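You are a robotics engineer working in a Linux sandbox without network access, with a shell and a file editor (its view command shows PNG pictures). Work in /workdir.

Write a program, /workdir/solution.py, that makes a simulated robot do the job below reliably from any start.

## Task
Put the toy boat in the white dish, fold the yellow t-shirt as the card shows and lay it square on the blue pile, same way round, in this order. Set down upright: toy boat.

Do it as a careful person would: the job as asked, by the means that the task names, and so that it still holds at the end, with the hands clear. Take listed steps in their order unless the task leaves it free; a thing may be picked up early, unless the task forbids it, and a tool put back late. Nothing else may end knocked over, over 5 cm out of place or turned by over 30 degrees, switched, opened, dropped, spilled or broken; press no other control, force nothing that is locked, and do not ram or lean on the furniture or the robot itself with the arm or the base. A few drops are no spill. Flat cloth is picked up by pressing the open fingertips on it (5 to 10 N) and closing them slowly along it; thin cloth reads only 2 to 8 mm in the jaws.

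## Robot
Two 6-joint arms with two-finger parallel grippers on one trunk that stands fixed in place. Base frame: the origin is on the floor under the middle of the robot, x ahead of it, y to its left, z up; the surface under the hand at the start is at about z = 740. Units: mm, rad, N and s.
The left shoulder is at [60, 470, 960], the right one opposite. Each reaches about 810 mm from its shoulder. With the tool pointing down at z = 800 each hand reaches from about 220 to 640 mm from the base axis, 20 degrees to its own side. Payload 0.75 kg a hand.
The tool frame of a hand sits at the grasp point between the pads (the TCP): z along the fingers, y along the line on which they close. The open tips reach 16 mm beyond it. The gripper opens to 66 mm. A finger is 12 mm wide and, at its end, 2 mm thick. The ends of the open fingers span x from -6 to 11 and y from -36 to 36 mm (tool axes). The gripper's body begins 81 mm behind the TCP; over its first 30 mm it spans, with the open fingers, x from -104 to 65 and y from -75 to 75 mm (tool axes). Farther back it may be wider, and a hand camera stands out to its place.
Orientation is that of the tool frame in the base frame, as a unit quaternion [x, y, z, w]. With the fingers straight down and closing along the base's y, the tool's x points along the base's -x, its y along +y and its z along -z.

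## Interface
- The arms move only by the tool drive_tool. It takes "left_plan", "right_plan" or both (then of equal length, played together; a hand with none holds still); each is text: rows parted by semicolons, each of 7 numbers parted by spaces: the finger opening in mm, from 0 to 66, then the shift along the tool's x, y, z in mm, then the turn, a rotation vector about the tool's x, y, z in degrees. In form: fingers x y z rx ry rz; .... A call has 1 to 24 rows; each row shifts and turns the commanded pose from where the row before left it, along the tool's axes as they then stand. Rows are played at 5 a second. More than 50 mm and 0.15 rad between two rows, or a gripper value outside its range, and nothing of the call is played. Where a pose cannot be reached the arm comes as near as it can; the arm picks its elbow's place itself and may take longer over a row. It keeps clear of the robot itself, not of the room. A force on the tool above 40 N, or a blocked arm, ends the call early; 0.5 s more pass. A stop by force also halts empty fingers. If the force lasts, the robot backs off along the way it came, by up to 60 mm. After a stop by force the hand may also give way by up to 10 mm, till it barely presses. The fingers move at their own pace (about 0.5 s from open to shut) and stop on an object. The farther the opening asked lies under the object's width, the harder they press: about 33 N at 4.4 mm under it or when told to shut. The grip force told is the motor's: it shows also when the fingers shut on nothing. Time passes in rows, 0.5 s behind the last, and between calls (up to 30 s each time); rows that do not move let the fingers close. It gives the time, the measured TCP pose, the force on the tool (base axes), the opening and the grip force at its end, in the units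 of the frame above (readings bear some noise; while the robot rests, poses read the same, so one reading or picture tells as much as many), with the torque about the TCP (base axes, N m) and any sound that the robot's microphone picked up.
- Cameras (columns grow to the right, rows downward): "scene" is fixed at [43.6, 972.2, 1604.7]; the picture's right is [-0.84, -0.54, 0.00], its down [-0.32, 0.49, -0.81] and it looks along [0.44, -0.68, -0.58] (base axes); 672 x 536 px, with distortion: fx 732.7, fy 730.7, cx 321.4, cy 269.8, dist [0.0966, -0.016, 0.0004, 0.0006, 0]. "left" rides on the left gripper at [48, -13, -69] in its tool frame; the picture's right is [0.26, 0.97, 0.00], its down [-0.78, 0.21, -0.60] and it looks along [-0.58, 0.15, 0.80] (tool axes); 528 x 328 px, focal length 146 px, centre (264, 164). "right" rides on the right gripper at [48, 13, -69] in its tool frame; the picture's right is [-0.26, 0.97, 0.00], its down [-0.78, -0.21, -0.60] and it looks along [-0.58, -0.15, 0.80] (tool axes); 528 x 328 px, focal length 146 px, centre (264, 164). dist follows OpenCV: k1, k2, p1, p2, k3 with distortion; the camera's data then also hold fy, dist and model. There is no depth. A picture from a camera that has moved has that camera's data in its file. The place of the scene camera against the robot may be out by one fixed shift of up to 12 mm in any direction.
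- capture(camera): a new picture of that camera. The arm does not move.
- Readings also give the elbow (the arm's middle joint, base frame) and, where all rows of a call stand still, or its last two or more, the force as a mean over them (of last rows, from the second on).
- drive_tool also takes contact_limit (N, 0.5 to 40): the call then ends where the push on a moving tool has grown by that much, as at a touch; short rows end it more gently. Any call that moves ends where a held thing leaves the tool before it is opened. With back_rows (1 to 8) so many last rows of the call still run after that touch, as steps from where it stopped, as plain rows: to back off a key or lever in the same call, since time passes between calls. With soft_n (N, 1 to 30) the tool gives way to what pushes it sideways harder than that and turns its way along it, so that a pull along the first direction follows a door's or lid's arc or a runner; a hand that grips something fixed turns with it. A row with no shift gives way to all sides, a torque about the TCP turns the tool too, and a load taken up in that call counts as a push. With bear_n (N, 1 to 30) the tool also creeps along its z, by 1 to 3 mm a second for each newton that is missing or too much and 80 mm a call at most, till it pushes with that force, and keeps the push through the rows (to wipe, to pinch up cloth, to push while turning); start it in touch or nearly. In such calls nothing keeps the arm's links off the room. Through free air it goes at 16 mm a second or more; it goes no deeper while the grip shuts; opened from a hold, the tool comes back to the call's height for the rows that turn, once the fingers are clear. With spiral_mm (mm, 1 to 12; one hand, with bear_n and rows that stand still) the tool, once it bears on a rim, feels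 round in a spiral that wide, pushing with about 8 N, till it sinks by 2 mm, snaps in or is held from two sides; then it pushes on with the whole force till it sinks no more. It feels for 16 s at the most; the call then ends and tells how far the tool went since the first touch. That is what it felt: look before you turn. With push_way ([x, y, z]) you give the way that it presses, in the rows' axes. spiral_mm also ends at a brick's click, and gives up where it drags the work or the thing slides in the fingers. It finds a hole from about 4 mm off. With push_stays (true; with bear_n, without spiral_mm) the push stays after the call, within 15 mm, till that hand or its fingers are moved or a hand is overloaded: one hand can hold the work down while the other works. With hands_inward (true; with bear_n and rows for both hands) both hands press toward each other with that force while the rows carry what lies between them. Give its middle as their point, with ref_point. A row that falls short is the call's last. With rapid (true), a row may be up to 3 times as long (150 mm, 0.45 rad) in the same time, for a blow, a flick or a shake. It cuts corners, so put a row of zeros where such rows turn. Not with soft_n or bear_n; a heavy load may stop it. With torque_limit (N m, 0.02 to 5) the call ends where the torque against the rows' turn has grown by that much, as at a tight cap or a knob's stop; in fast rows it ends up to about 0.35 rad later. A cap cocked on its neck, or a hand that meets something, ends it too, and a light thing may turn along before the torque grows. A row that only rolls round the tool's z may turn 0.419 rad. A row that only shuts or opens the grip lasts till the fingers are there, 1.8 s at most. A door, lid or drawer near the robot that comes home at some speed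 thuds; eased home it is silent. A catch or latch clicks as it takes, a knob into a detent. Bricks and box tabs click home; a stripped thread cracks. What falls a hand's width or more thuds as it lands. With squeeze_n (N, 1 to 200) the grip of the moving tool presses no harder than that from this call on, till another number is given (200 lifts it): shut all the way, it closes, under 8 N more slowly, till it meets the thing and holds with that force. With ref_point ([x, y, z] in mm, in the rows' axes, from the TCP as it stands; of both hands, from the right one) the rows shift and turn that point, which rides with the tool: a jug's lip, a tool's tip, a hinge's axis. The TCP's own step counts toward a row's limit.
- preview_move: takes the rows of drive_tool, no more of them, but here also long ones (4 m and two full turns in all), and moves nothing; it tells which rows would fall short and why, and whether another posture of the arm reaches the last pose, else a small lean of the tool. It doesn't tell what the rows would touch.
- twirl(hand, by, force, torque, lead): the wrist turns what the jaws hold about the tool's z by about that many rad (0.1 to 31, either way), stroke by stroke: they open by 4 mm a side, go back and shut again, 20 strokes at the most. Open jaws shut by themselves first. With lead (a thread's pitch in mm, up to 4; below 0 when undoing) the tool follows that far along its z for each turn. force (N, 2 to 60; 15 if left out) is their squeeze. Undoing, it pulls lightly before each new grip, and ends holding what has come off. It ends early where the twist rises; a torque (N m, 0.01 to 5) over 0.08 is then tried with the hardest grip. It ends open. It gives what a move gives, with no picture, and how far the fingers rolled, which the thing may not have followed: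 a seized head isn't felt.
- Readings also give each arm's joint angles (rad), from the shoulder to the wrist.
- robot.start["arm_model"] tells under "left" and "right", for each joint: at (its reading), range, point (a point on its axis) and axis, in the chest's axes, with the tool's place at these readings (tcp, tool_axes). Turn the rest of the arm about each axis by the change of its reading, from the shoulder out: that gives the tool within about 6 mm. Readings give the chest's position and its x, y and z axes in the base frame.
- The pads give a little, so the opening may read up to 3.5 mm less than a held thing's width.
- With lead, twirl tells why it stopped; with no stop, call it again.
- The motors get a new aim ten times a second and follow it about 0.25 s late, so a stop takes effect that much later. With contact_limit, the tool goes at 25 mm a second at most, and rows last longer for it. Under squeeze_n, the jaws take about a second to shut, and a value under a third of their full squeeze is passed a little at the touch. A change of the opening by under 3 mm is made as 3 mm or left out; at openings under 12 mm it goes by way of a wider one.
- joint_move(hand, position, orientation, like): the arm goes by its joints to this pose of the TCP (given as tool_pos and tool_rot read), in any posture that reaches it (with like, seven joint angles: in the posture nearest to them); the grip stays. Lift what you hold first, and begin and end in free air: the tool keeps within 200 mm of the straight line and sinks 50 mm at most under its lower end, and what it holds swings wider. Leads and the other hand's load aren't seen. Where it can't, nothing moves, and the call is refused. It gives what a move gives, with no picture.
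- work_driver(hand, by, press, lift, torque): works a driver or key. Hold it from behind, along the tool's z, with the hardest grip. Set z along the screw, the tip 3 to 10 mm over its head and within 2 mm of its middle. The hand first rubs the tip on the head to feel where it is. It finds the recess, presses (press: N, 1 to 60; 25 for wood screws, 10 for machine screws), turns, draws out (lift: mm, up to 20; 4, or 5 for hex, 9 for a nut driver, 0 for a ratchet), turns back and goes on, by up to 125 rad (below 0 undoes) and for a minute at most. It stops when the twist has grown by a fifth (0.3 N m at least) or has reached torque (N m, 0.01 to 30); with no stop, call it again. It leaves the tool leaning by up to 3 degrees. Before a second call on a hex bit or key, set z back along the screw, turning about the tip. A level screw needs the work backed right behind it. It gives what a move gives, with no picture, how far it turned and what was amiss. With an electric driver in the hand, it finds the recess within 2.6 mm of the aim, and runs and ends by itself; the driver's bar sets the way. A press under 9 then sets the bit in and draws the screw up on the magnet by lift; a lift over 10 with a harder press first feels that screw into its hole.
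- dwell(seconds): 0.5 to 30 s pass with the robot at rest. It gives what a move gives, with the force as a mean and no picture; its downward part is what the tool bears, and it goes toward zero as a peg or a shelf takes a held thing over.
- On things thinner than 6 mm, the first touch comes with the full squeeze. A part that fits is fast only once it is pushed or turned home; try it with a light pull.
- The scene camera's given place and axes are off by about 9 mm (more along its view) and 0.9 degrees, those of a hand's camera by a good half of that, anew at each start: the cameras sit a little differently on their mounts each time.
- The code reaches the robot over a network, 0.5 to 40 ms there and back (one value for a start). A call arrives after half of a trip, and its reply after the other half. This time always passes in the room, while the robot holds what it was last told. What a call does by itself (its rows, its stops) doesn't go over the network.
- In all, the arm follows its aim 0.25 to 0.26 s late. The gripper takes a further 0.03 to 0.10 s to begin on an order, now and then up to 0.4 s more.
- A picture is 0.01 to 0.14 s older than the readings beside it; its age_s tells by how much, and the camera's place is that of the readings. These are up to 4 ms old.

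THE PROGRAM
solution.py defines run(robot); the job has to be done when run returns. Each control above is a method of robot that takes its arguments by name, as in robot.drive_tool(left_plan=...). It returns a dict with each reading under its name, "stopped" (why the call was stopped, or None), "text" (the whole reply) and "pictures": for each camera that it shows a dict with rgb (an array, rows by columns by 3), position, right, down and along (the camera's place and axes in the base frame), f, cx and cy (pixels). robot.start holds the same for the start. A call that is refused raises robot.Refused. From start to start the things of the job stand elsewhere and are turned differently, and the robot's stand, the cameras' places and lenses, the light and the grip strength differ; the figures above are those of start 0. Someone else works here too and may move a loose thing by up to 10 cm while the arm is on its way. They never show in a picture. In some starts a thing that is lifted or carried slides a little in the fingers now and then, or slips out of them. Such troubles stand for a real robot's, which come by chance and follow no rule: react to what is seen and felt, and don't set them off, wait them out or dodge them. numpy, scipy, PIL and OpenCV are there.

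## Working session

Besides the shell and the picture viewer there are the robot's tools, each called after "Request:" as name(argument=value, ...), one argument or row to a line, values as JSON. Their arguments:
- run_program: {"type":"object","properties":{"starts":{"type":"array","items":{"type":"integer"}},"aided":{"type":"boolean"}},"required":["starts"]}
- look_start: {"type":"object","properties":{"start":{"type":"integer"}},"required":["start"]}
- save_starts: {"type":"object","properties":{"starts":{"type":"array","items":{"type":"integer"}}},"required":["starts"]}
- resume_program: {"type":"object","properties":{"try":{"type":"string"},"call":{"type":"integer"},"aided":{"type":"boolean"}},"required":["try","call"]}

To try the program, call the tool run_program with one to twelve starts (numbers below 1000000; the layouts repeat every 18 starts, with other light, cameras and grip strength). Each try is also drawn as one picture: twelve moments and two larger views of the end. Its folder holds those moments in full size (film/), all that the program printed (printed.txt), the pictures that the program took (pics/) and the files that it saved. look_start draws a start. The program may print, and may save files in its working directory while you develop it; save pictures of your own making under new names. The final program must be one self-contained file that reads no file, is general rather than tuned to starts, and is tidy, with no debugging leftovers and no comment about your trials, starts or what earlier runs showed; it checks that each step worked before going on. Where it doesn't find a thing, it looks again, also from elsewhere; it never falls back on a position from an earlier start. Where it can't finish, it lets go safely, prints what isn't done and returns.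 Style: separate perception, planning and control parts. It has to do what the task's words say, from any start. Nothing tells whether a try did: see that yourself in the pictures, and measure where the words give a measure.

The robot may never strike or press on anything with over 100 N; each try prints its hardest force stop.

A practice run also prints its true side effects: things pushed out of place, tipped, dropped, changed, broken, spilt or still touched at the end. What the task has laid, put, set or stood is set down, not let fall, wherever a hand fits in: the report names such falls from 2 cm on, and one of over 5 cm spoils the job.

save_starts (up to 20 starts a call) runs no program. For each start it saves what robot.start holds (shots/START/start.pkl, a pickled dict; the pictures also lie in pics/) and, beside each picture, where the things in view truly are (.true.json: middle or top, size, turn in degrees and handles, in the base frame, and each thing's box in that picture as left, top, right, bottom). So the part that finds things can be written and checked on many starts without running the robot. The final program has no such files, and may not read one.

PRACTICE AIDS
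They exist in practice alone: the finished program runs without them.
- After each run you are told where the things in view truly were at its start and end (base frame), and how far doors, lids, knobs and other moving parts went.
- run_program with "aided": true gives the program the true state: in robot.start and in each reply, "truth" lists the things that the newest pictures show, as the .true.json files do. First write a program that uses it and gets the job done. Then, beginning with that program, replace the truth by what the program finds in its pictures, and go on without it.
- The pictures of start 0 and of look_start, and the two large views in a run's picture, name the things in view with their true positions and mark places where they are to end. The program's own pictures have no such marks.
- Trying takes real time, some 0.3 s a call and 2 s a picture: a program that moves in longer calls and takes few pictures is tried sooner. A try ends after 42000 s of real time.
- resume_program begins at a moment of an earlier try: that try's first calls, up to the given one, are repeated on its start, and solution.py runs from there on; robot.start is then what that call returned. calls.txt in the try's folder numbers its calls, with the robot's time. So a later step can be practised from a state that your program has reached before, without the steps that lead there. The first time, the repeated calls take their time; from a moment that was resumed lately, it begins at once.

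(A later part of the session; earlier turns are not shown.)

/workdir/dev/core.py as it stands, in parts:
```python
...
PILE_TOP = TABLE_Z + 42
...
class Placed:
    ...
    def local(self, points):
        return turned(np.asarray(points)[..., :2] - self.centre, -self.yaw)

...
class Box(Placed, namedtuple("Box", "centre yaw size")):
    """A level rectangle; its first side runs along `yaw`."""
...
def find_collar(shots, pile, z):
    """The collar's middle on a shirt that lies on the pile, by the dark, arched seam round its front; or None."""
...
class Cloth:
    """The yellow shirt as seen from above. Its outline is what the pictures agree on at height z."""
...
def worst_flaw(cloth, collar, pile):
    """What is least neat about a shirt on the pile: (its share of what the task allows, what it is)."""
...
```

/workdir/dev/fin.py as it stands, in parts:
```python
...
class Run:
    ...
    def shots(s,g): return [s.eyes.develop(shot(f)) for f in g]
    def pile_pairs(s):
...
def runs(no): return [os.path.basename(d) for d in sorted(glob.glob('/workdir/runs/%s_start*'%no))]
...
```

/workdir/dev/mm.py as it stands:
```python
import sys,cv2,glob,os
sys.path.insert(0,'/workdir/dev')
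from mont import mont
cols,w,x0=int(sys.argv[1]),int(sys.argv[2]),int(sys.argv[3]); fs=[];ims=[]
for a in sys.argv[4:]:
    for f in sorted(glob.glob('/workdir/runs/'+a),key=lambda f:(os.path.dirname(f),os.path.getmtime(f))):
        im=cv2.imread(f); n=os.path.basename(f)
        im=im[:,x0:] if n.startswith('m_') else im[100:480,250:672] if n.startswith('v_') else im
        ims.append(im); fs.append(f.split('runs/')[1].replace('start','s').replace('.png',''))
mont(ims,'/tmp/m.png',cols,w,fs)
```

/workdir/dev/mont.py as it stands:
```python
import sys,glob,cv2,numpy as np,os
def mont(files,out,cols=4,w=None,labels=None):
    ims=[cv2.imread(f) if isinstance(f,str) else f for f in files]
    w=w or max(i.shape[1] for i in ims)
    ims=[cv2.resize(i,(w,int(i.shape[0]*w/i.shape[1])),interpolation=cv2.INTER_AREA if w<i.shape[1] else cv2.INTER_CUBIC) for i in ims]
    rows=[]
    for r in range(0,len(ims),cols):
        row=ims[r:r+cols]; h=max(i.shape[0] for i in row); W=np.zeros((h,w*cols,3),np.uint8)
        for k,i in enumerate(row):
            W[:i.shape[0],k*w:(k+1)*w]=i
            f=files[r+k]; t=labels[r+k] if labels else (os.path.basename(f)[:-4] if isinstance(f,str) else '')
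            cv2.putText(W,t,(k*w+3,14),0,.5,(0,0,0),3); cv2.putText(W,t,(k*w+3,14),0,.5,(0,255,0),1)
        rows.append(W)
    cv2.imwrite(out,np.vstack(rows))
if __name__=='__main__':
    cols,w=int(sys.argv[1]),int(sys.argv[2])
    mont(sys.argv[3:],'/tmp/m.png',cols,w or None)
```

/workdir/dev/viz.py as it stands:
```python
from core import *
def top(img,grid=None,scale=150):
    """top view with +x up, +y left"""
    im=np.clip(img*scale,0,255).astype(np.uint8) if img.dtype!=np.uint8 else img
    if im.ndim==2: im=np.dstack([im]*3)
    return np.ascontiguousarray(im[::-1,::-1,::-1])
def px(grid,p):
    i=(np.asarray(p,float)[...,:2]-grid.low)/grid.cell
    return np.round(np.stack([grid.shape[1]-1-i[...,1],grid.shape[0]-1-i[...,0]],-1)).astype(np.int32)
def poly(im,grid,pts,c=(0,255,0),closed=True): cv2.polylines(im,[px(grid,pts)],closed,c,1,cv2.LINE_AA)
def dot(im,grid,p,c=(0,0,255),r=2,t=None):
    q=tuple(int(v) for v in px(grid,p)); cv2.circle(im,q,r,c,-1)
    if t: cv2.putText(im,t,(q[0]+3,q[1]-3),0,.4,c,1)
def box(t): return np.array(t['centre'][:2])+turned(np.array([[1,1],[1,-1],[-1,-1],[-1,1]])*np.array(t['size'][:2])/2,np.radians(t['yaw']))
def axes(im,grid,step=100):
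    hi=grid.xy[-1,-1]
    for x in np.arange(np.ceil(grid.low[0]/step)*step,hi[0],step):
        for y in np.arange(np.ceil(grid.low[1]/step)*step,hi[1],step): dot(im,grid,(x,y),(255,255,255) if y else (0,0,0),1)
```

View /tmp/m.png

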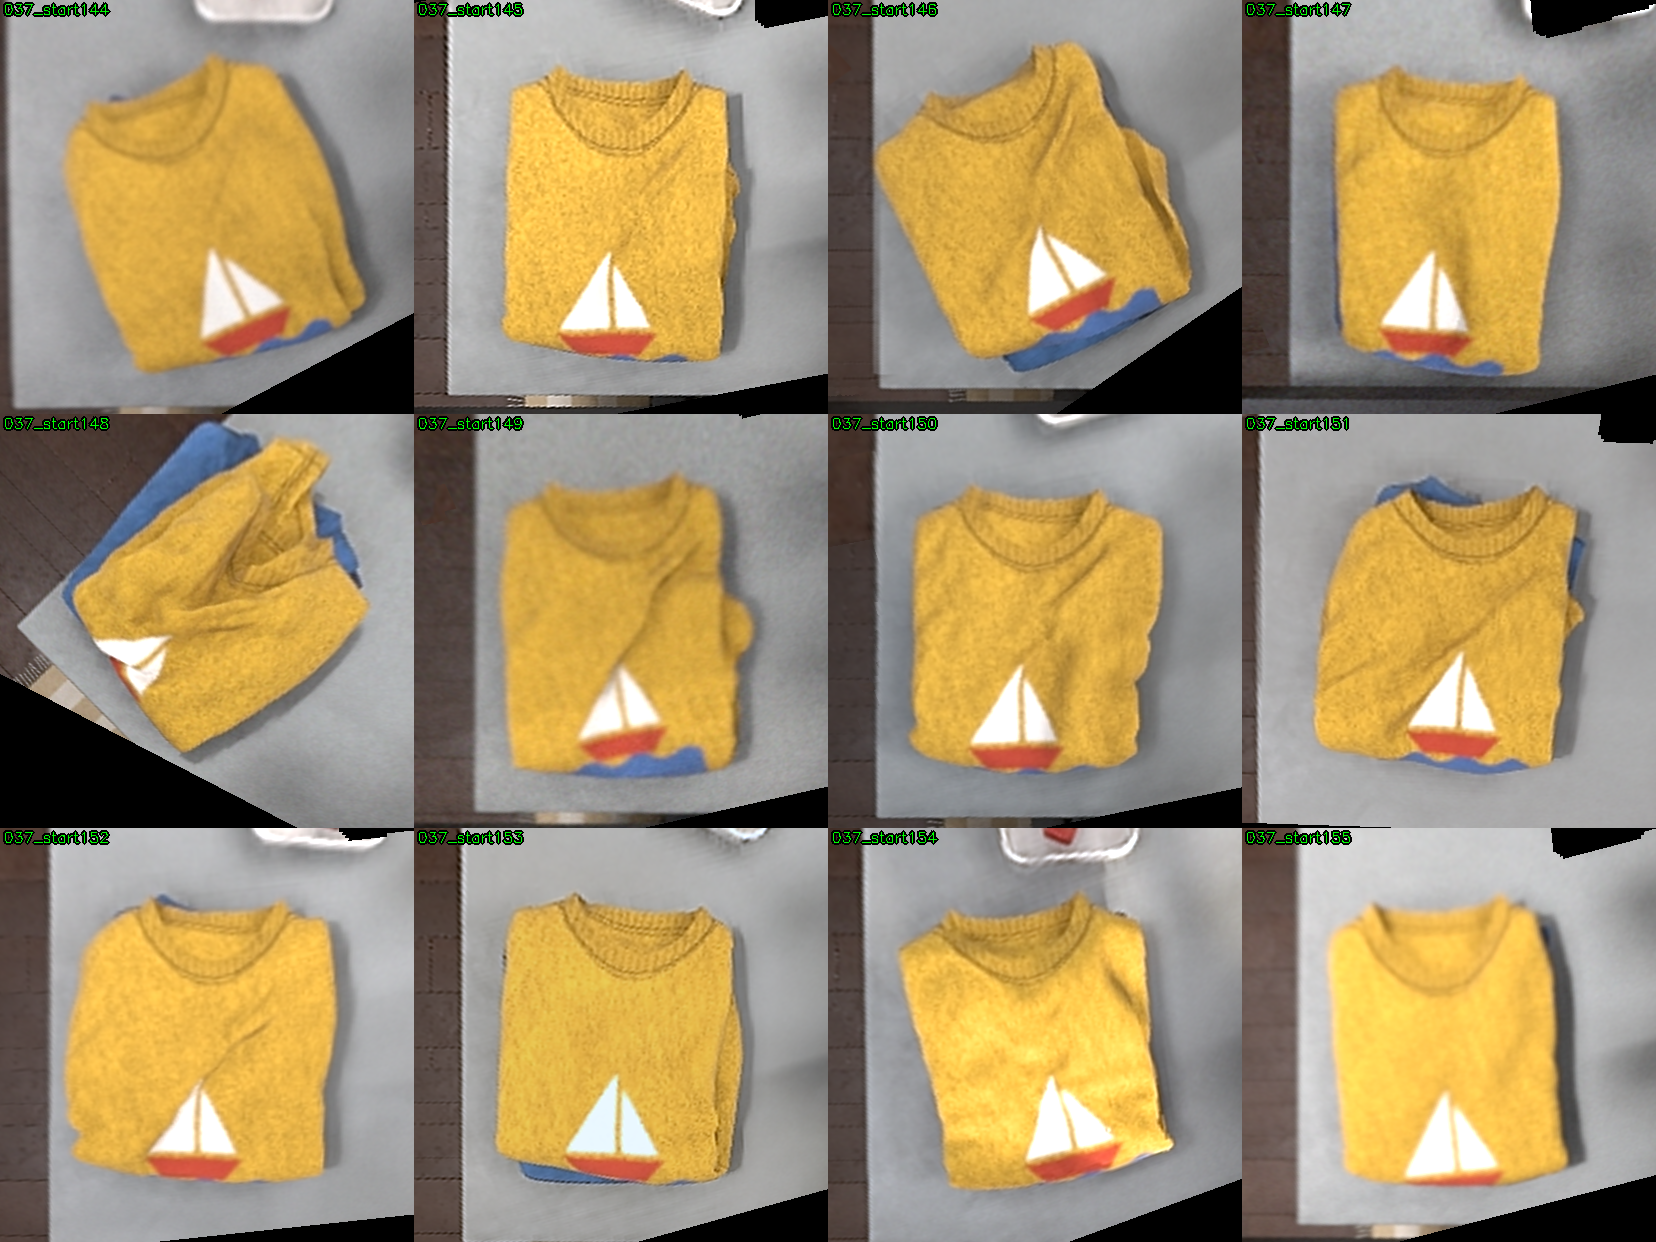

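```bash
cd /workdir/dev; cat > fm.py <<'EOF'
from fin import *
np.set_printoptions(precision=0,suppress=True,linewidth=200)
import ast
TR=ast.literal_eval(open('truth_%s.txt'%sys.argv[1]).read())
for d in runs(sys.argv[1]):
    r=Run(d); S=r.shots(r.pile_pairs()[-1]); x,y,a,nx,ny=TR[int(d.split('start')[1])]
    pile=Box(np.array([x,y],float),np.radians(a+90),np.array([229.,189])-(7,9)); room=r.room._replace(pile=pile)
    cl=Cloth(S,room,PILE_TOP+16); c=find_collar(S,pile,PILE_TOP+16); print(d,'true neck',pile.local((nx,ny)),'seen',c is not None and pile.local(c)); worst_flaw(cl,c,pile)
EOF
cat > truth_037.txt <<'EOF'
{144:(355,269,-75,447,309),145:(342,290,-92,447,287),146:(330,193,-64,440,238),147:(320,261,-92,428,245),148:(559,156,-133,574,91),149:(342,316,-89,453,320),150:(350,206,-94,449,201),151:(393,367,-106,483,352),152:(393,404,-98,490,395),153:(351,308,-89,462,288),154:(368,289,-82,463,305),155:(344,308,-88,447,317)}
EOF
python3 fm.py 037; python3 fin.py pile 037_start146 037_start149 037_start148 037_start151 037_start153 037_start155
```

```text
037_start144 true neck [99. 15.] seen [81. 17.]
  size [1. 6.] edges [  4. -19.   1.  19.] sides -12.276467 5.788689 neck [98.  7.] [24. 76. 58. 18. 63.]
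037_start145 true neck [105.   1.] seen [90.  2.]
  size [ -6. -13.] edges [ -8. -16.  -5.   9.] sides -11.27222 -1.5310014 neck [99.  4.] [52. 62.  3. 16. 14.]
037_start146 true neck [119.  -8.] seen [108. -14.]
  size [-14.  12.] edges [  7.  -2.   5. -12.] sides -13.324682 9.818573 neck [100. -14.] [56. 48.  2. 39. 59.]
037_start147 true neck [108. -12.] seen [81. -4.]
  size [  5. -17.] edges [-19. -14.   2.  19.] sides -24.279785 3.604787 neck [95.  5.] [69. 76.  9. 10. 24.]
037_start148 true neck [ 55. -37.] seen False
  size [ -3. -23.] edges [-43. -15.  17.   8.] sides -52.82951 20.385763 neck False [ 94. 171. 116.  65.  inf]
037_start149 true neck [111.   2.] seen [96. -3.]
  size [-3. -2.] edges [-9. -6.  7.  3.] sides -13.300391 11.809881 neck [97.  3.] [12. 47. 10. 31. 19.]
037_start150 true neck [99.  2.] seen [80. -4.]
  size [-9. -1.] edges [-4. -8.  4. -0.] sides -9.439833 6.234323 neck [81.  1.] [36. 34.  4. 25.  2.]
037_start151 true neck [91. 10.] seen [77. 13.]
  size [-10.   5.] edges [  8. -21.  -5.   9.] sides -25.822247 9.293109 neck [89. -6.] [39. 83. 85. 36. 25.]
037_start152 true neck [97.  5.] seen [75.  7.]
  size [-12.  17.] edges [ 12. -19.   4.   7.] sides -3.3509595 11.568323 neck [85. -2.] [66. 74. 34. 21. 13.]
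037_start153 true neck [111. -22.] seen [ 79. -16.]
  size [-11.  -4.] edges [ -7. -14.   3.   3.] sides -14.08488 4.8924546 neck [85. -6.] [46. 58. 34. 22. 41.]
037_start154 true neck [96.  3.] seen [67. -4.]
  size [-12.  -5.] edges [ -0. -25.  -4.  13.] sides -10.61124 4.16636 neck [83. -9.] [ 49. 100.  23.  15.  23.]
037_start155 true neck [103.   5.] seen [75.  6.]
  size [ -7. -16.] edges [ -8. -18.  -8.  11.] sides -14.134103 -6.442198 neck [87.  2.] [65. 73. 35. 21. 26.]
```

View /tmp/m.png

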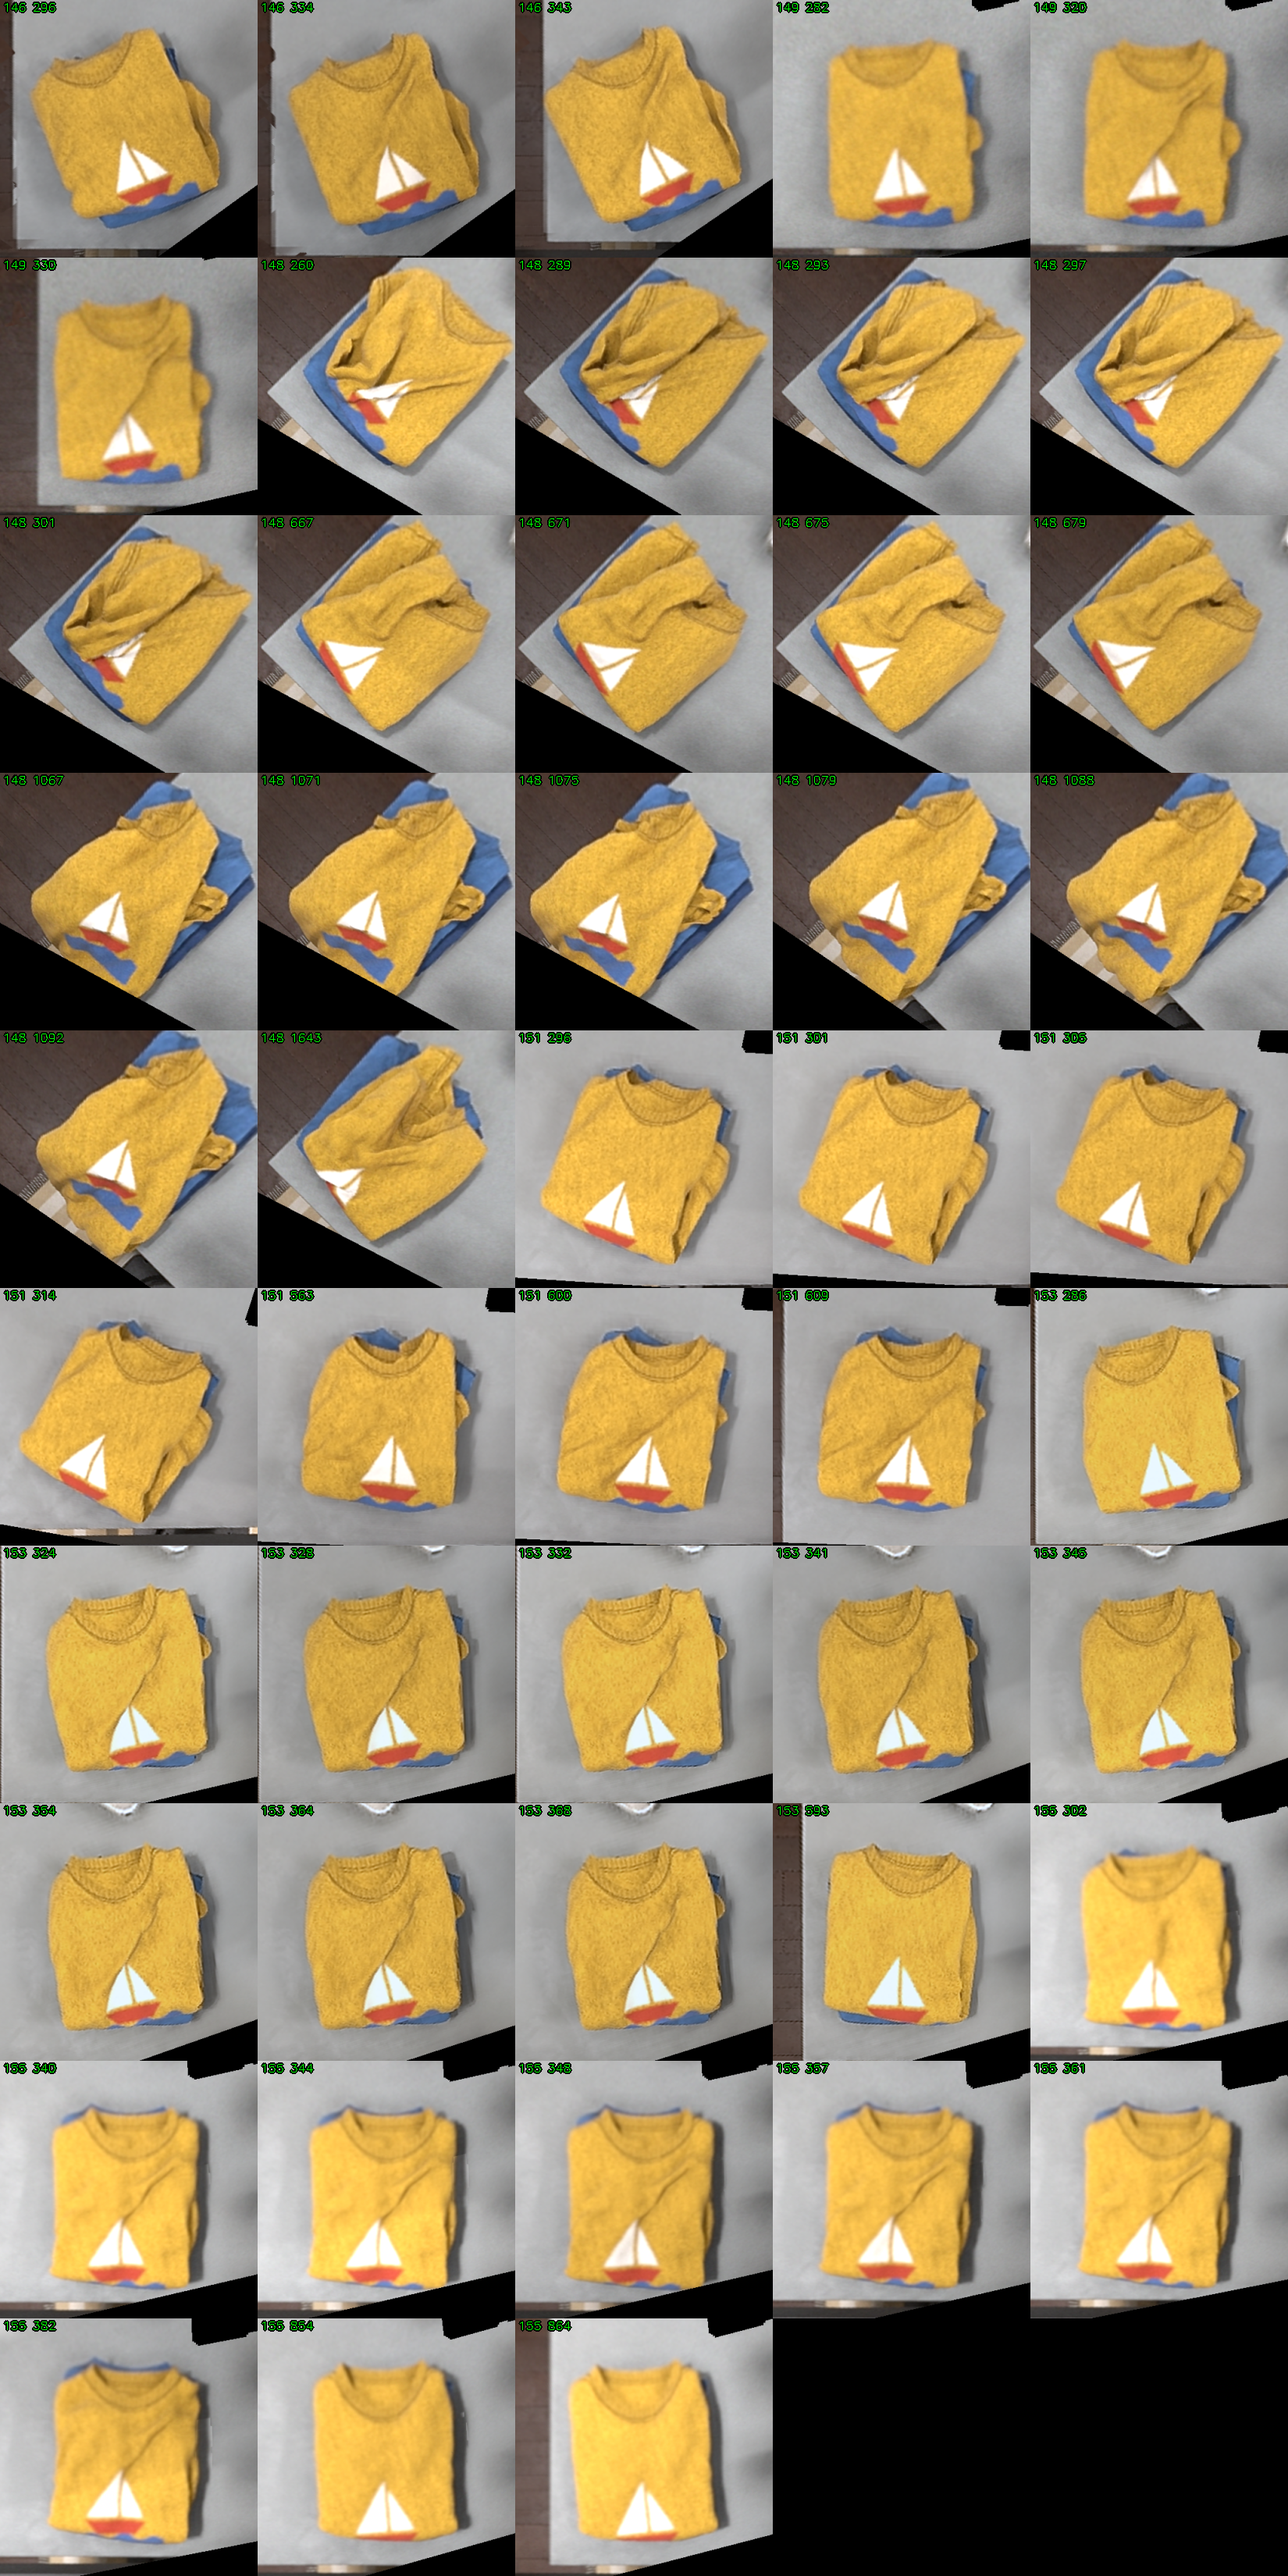

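```bash
cd /workdir/dev; python3 fin.py table 037_start148 0 670
```

```text
(no output)
```

View /tmp/m.png

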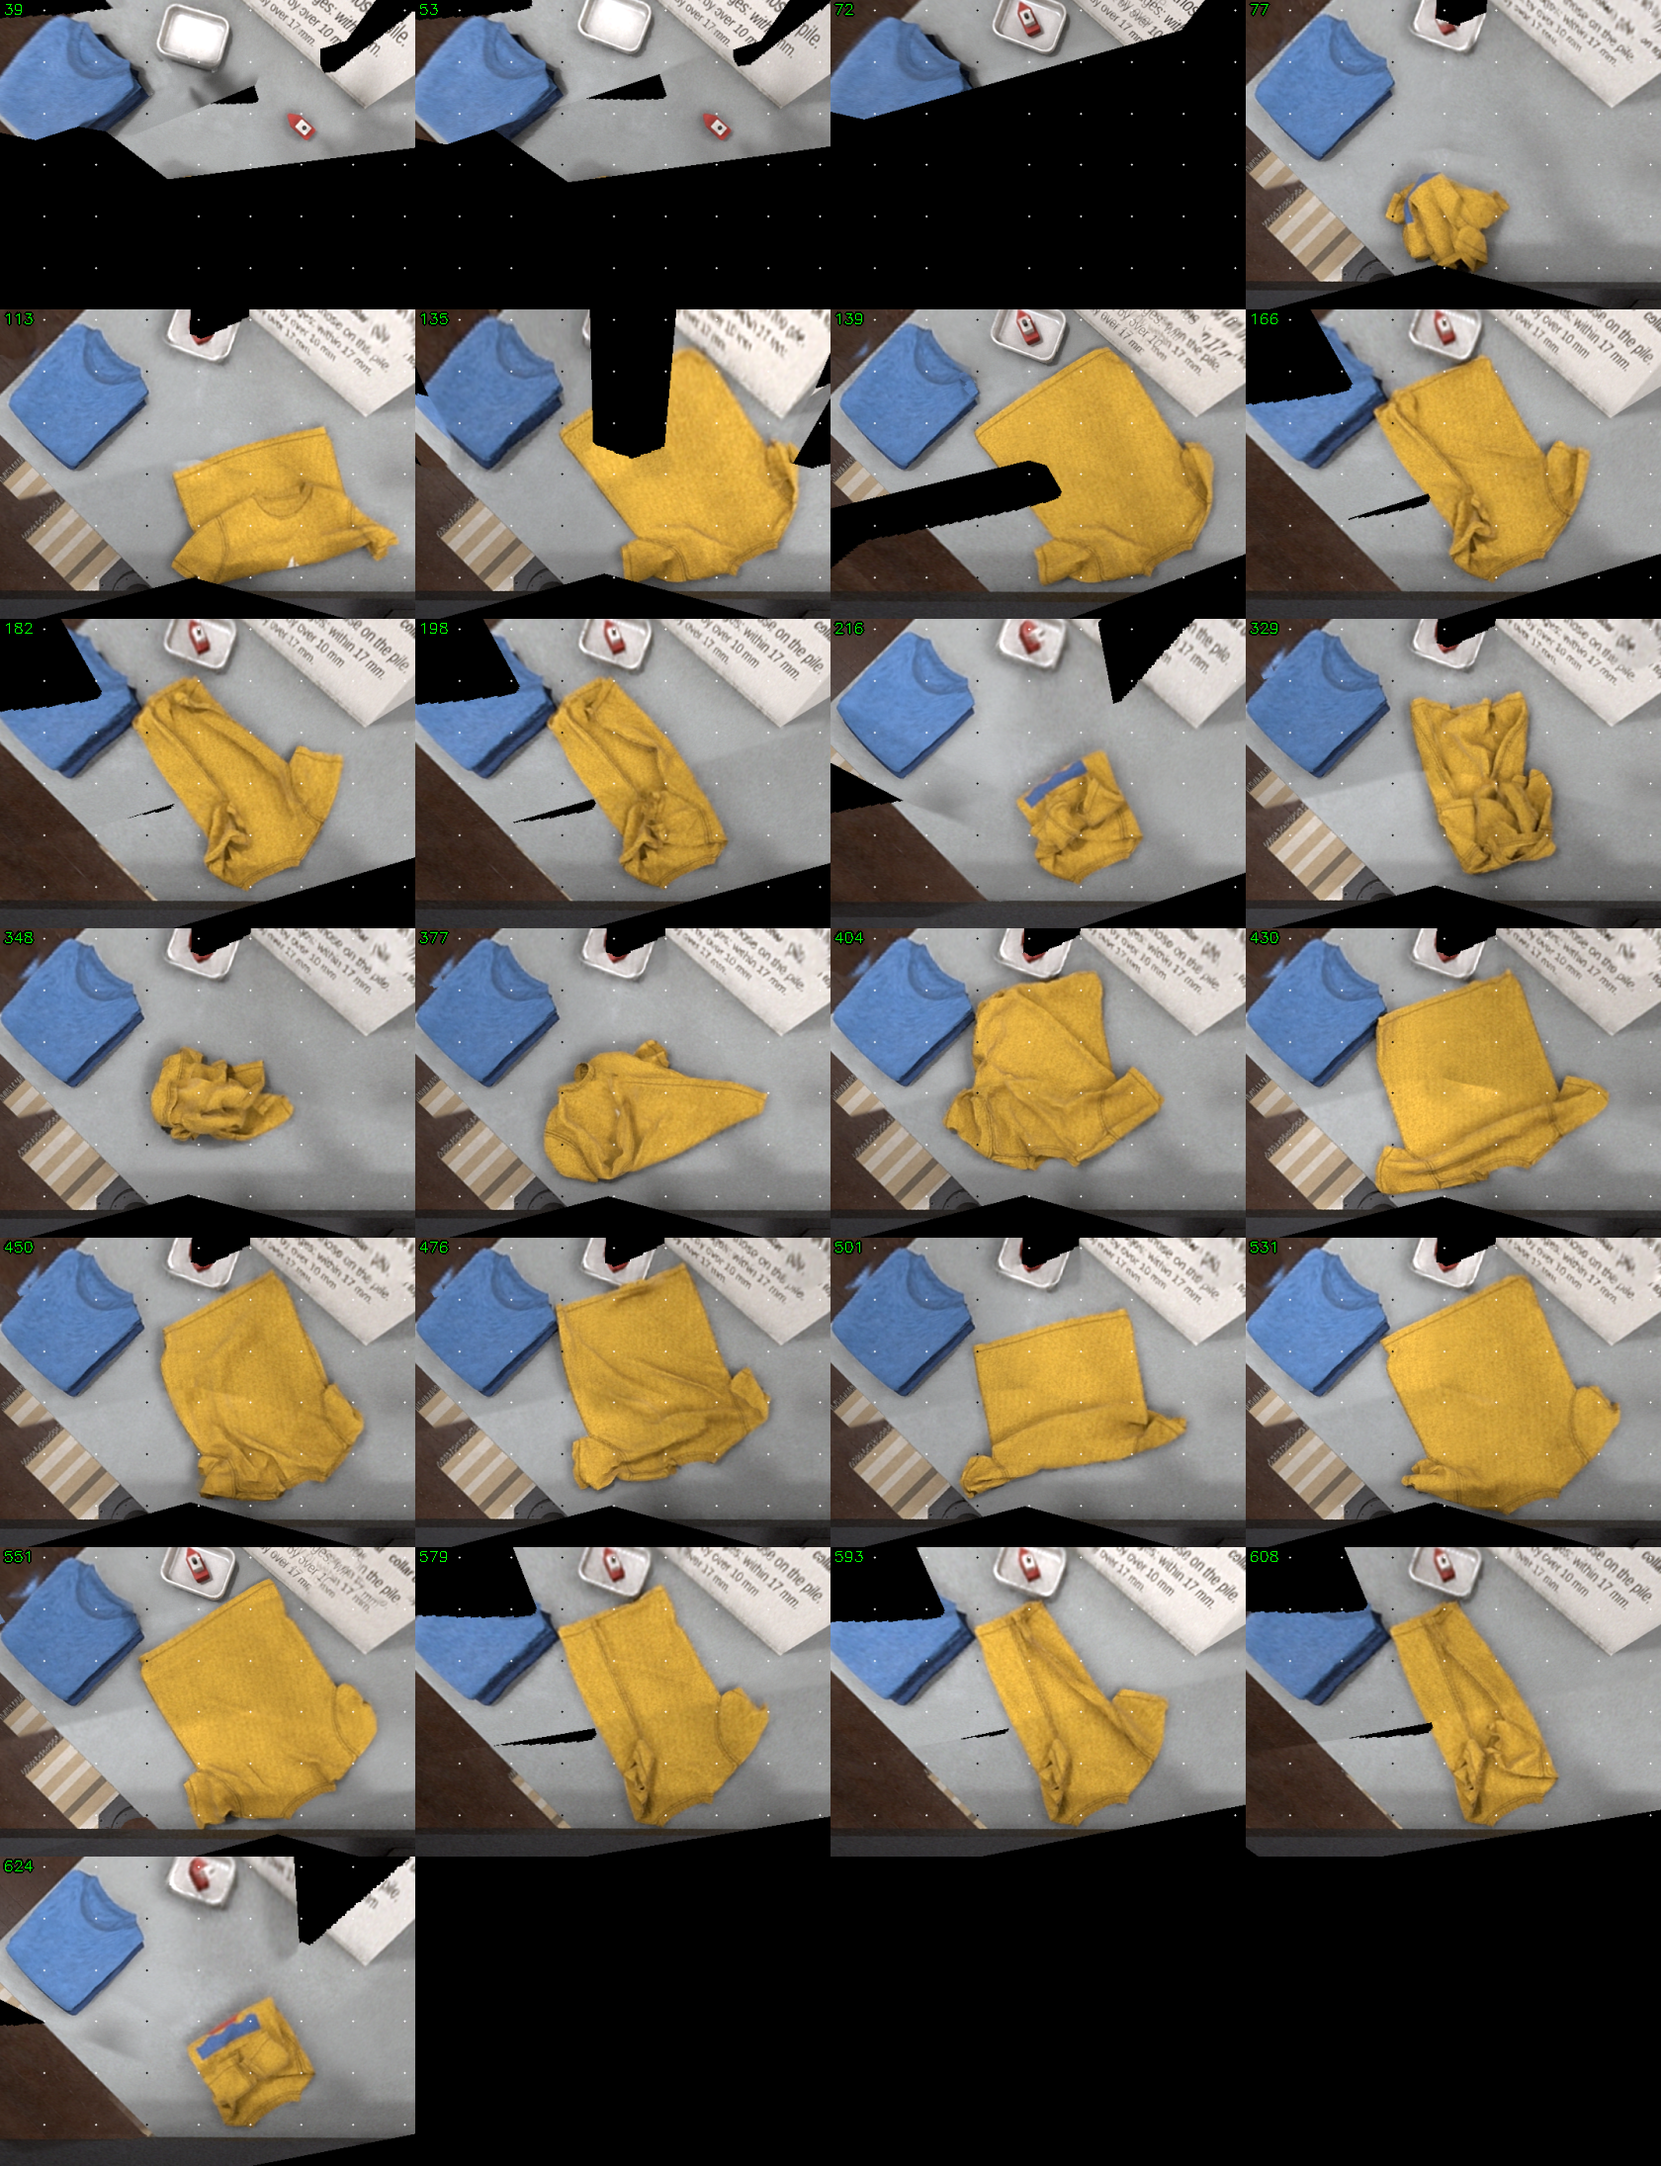

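```bash
cd /workdir/runs; for d in 0*_start*; do n=${d#*start}; n=${n%%_*}; if [ $((n%18)) = 4 ]; then echo $d $(ls $d | grep -E 'pile|over|package' | grep png | tr '\n' ' '); fi; done; grep -n -A32 '^package' 036_start130/out.txt | cut -c1-260 | head -60; sed -n '205,262p' 037_start148/calls.txt | tr '\n' ';'
```

```text
005_start4
020_start4
021_start4
022_start4
028_start4 m_18package.png m_20pile.png m_21pile.png m_22pile.png m_23pile.png v_19over.png
029_start22
030_start40
031_start58 m_11package.png m_13pile.png m_32package.png m_34pile.png v_12over.png v_33over.png
033_start76
034_start94 m_16package.png
035_start112
036_start130 m_15package.png m_17pile.png m_18pile.png v_16over.png
037_start148
81:package Box(centre=array([ 322.5, -197. ]), yaw=np.float64(0.5199305517983822), size=array([196.2, 194.8])) -0.0 [array([193.7,  58. ]), array([203.7, -78.4])]
82-[250 t=303.2 r=2240] 15package [[348.0, -117.0, 781.0], [343.0, -174.0, 805.0], [363.0, -171.0, 752.0], [290.0, -122.0, 762.0]] [240.0, -233.0, 742.0] 811.0
83-pile Box(centre=array([542.2, 140.1]), yaw=np.float64(-0.7427191302660425), size=array([214.1, 185.8])) [547.0, 142.0, 771.0] -131.0
84-  shut 2.2 ('left', 7.9, 8.8, array([347.6, -99.1, 740. ]), array([ 0. , -8.4,  5.3]), -60, 24) ('right', 8.8, 11.2, array([ 429.7, -222.3,  740. ]), array([1.5, 1.9, 8.8]), 120, 21) 
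85-fold held {'left': 7.5, 'right': 8.8}
86-hanging {'left': 7.3, 'right': 8.6}
87-  true up {'left': array([-1. ,  0.3, -6. ]), 'right': array([-2.8, -1.2,  3. ])}
88-  true up {'left': array([ 1. ,  0.9, -3.6]), 'right': array([-2.1, -0.4, -4.2])}
89-[265 t=325.5 r=2542] over [[698.0, 84.0, 833.0], [621.0, 29.0, 871.0], [668.0, 28.0, 981.0], [712.0, 95.0, 948.0]] [669.0, 29.0, 852.0] [ 705.7   89.5 1013.8] [ 605.2  -17.8 1024.3] [6.2, 7.7]
90-  lay [1.  0.4 4.1] [ 0.  -1.5  1.9]
91-  lay [0.9 1.1 1.2] [-3.7 -3.5 -0.6]
92-  lay [ 2.1 -1.9  0.5] [-4.3 -6.1  0.9]
93-  lay [ 1.4 -0.7 -8.4] [ 0.1 -3.9  8. ]
94-laid (array([-2.7,  2.2, -6.6]), 3.3) (array([-2.2, -5.6, -8.2]), 7.7)
95-[290 t=373.0 r=3198] 17pile [[659.0, 112.0, 783.0], [536.0, 63.0, 787.0], [511.0, 155.0, 796.0], [600.0, 192.0, 799.0]] [579.0, 51.0, 783.0] 831.0
96-  size [-9.2 13.1] edges [ -1.9 -16.9  14.9   7.7] sides -14.622715 19.907673 neck False [52.3 79.6 13.9 35.   inf]
97-[290 t=373.0 r=3198] JUDGE 1 inf its collar doesn't show in the middle
98-Folding the shirt again: its collar doesn't show in the middle
99-pile Box(centre=array([530.1, 139.2]), yaw=np.float64(-0.7617810887608835), size=array([210.3, 211.1])) [547.0, 142.0, 771.0] -131.0
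100-[302 t=382.4 r=3206] 18pile [[659.0, 112.0, 783.0], [536.0, 63.0, 787.0], [511.0, 155.0, 796.0], [600.0, 192.0, 799.0]] [579.0, 51.0, 783.0] 831.0
101-best_frame [ 212. -366.] 34.0 -12.20188502282741
102-best_frame [ 212. -366.] 34.0 -4.384221471508503
103-best_frame [ 200. -342.] 31.0 -1.2539029735142653
104-best_frame [ 590. -170.] 10.0 23.19188502084081
105-  shut 2.0 ('left', 3.5, 32.3, array([639. , 143.1, 786. ]), array([4.9, 1.2, 2.2]), 1, 28) ('right', 1.5, 0.2, array([514.7,  36.1, 786. ]), array([ 1.7,  3.9, -8.9]), 61, 38) 
106-Trying again: the cloth slipped or the move was cut short
107-pile Box(centre=array([547.3, 145. ]), yaw=np.float64(-0.7409036880201156), size=array([213.7, 188.6])) [552.0, 147.0, 771.0] -131.0
108-best_frame [ 230. -348.] 40.0 -9.962168190608319
109-best_frame [ 212. -366.] 34.0 -4.384221471508503
110-best_frame [ 200. -342.] 31.0 -1.2539029735142653
111-best_frame [620. -90.] 20.0 24.52456660675312
112-whole Frame(centre=array([ 385.5, -187.7]), yaw=np.float64(1.6549983106792778)) 0.22 False
113-hem fit - None print 8.0
205 253.8 s drive_tool;206 255.3 s drive_tool;207 256.5 s drive_tool;208 257.2 s drive_tool;209 259.1 s drive_tool;210 259.9 s drive_tool;211 260.6 s joint_move;212 261.4 s drive_tool;213 262.1 s joint_move;214 264.7 s drive_tool;215 267.1 s drive_tool;216 269.6 s drive_tool;217 272.5 s drive_tool;218 275.1 s drive_tool;219 277.6 s drive_tool;220 280.2 s drive_tool;221 282.6 s drive_tool;222 285.1 s drive_tool;223 287.4 s drive_tool;224 289.9 s drive_tool;225 291.7 s drive_tool;226 291.7 s capture;227 293.0 s drive_tool;228 293.1 s capture;229 295.9 s drive_tool;230 296.8 s drive_tool;231 297.7 s drive_tool;232 298.6 s drive_tool;233 299.9 s drive_tool;234 301.2 s drive_tool;235 302.8 s drive_tool;236 303.6 s drive_tool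;237 305.9 s drive_tool;238 306.6 s drive_tool;239 307.4 s joint_move;240 308.9 s drive_tool;241 311.2 s drive_tool;242 313.8 s drive_tool;243 316.3 s drive_tool;244 318.8 s drive_tool;245 321.4 s drive_tool;246 323.9 s drive_tool;247 326.2 s drive_tool;248 328.8 s drive_tool;249 331.1 s drive_tool;250 333.6 s drive_tool;251 335.3 s drive_tool;252 335.4 s capture;253 336.7 s drive_tool;254 336.7 s capture;255 339.0 s drive_tool;256 339.0 s capture;257 340.4 s drive_tool;258 340.4 s capture;259 341.8 s drive_tool;260 341.8 s capture;261 343.1 s drive_tool;262 343.1 s capture;
```

```bash
cd /workdir; python3 dev/mm.py 3 560 0 '028_start4/[mv]_1[89]*.png' '028_start4/m_20pile.png' '031_start58/[mv]_1[123]*.png' '031_start58/[mv]_3[234]*.png' '036_start130/[mv]_1[567]*.png'; grep -h -E '^(laid|hanging|fold held)' runs/028_start4/out.txt runs/031_start58/out.txt; grep -h -E '^laid' runs/03[56]*/out.txt | cut -c1-100
```

```text
fold held {'left': 4.5, 'right': 7.8}
hanging {'left': 4.5, 'right': 7.8}
laid (array([-9.4,  0.8, -4.8]), 3.8) (array([ 2.8, -1.9,  2.8]), 7.0)
fold held {'left': 7.6, 'right': 7.4}
hanging {'left': 7.6, 'right': 7.4}
laid (array([-1. ,  0.8, -4.3]), 7.1) (array([1.8, 0.5, 2.5]), 7.4)
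fold held {'left': 4.8, 'right': 7.8}
fold held {'left': 6.9, 'right': 7.8}
hanging {'left': 6.9, 'right': 7.8}
laid (array([-0.4,  1.4,  2.3]), 6.2) (array([ 2. , -0.4,  2.3]), 7.6)
laid (array([ 0.5, -0.6, -0.3]), 8.4) (array([-1.1, -1.7, -1.1]), 7.7)
laid (array([-1.3,  2.1, -0.8]), 7.7) (array([ 0.7, -2.9, -4. ]), 7.5)
laid (array([ 0.8,  1.1, -0.5]), 6.2) (array([-1. , -1. ,  1.1]), 7.0)
laid (array([ 0.4,  0.7, -0.6]), 6.2) (array([ 1.6, -3.5, -0.5]), 7.3)
laid (array([ 2.6,  2.5, -1.1]), 8.5) (array([ 4. , -1.8,  1.9]), 8.0)
laid (array([ 1.5,  1.4, -0.9]), 6.8) (array([ 0.9, -4. ,  0.8]), 6.5)
laid (array([ 2.2,  4.1, -0.7]), 8.2) (array([ 0.3, -2.4, -3.8]), 8.0)
laid (array([2.2, 3. , 0.2]), 6.4) (array([-2.4, -4.7, -6.1]), 6.8)
laid (array([2.7, 0.8, 0.4]), 6.6) (array([-0.1, -4.5,  1.1]), 7.0)
laid (array([ 1.1,  0.6, -0.1]), 7.0) (array([-1.4, -3.9, -4.1]), 7.3)
laid (array([3.1, 1.3, 0.9]), 6.6) (array([ -7.6,  -7.3, -12.6]), 7.3)
laid (array([ 0.9, -0.2, -0.2]), 7.3) (array([ 4.5, -3.9, -2.4]), 6.6)
laid (array([ 1.8,  3.6, -0.5]), 6.5) (array([-2.1, -4.5, -6.1]), 6.1)
laid (array([-0.2,  0.9, -1.5]), 8.0) (array([ 0.1, -1.7, -0.8]), 6.4)
laid (array([ 1.4,  0.7, -0.2]), 8.4) (array([-1.3, -2.9, -0. ]), 7.6)
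laid (array([2.1, 0.9, 1. ]), 7.6) (array([ 2.7, -2.4, -1.2]), 8.0)
laid (array([ 0.7,  1. , -0.6]), 7.8) (array([ 0.7, -0.2,  1.1]), 7.4)
laid (array([ 1.7,  3.1, -1.3]), 6.7) (array([-1. , -2.5, -4. ]), 6.7)
laid (array([ 0.7,  2.8, -1.1]), 7.4) (array([ 0.7, -4.1, -0.1]), 8.4)
laid (array([-2.9,  5.2, -3.1]), 6.5) (array([-0.1, -4.4, -4.9]), 7.4)
laid (array([-2.7,  2.2, -6.6]), 3.3) (array([-2.2, -5.6, -8.2]), 7.7)
laid (array([ 1.4,  0.6, -0.4]), 7.8) (array([-6.1, -5.9, -8.3]), 6.5)
laid (array([-1.7,  1.6, -1.5]), 6.8) (array([-3.7, -6.7, -8.6]), 7.3)
laid (array([ 1.3,  1.5, -1. ]), 7.5) (array([-3.9, -3.6, -3.8]), 7.6)
laid (array([ 0.4,  0.2, -1.2]), 6.1) (array([-0.5, -2.2, -1.9]), 7.8)
laid (array([2. , 0.8, 0.5]), 7.6) (array([-2.1, -2.1, -2.5]), 6.4)
laid (array([ 3.1,  3.3, -0.5]), 7.0) (array([ 0.3, -2.7,  2.9]), 7.8)
laid (array([ 1.5, -0.2, -1.3]), 7.4) (array([-1. , -2.8,  0.1]), 7.4)
laid (array([ 0.3, -0.1, -0.5]), 6.8) (array([-1.9, -4.3, -5.4]), 7.6)
laid (array([ 0.7,  0.8, -0.3]), 7.0) (array([-0.1, -2.2, -1.4]), 8.1)
laid (array([ 1.5,  0.9, -0.3]), 7.8) (array([-0.5, -2.4, -5.4]), 6.9)
laid (array([ 1.1,  1.6, -0.3]), 7.6) (array([ 1.6, -1.4, -2.8]), 7.8)
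laid (array([ 0.7,  2.6, -2.6]), 6.8) (array([-1.9, -6.5, -5.4]), 7.4)
laid (array([ 1. ,  1.7, -1.4]), 7.1) (array([ -5.9, -10.1,  -5.4]), 8.1)
laid (array([2.5, 2.1, 0.5]), 8.0) (array([-6.7, -7.1, -6.5]), 6.8)
laid (array([1.6, 0.5, 0.2]), 7.2) (array([-0.7, -1.3, -0.2]), 7.2)
```

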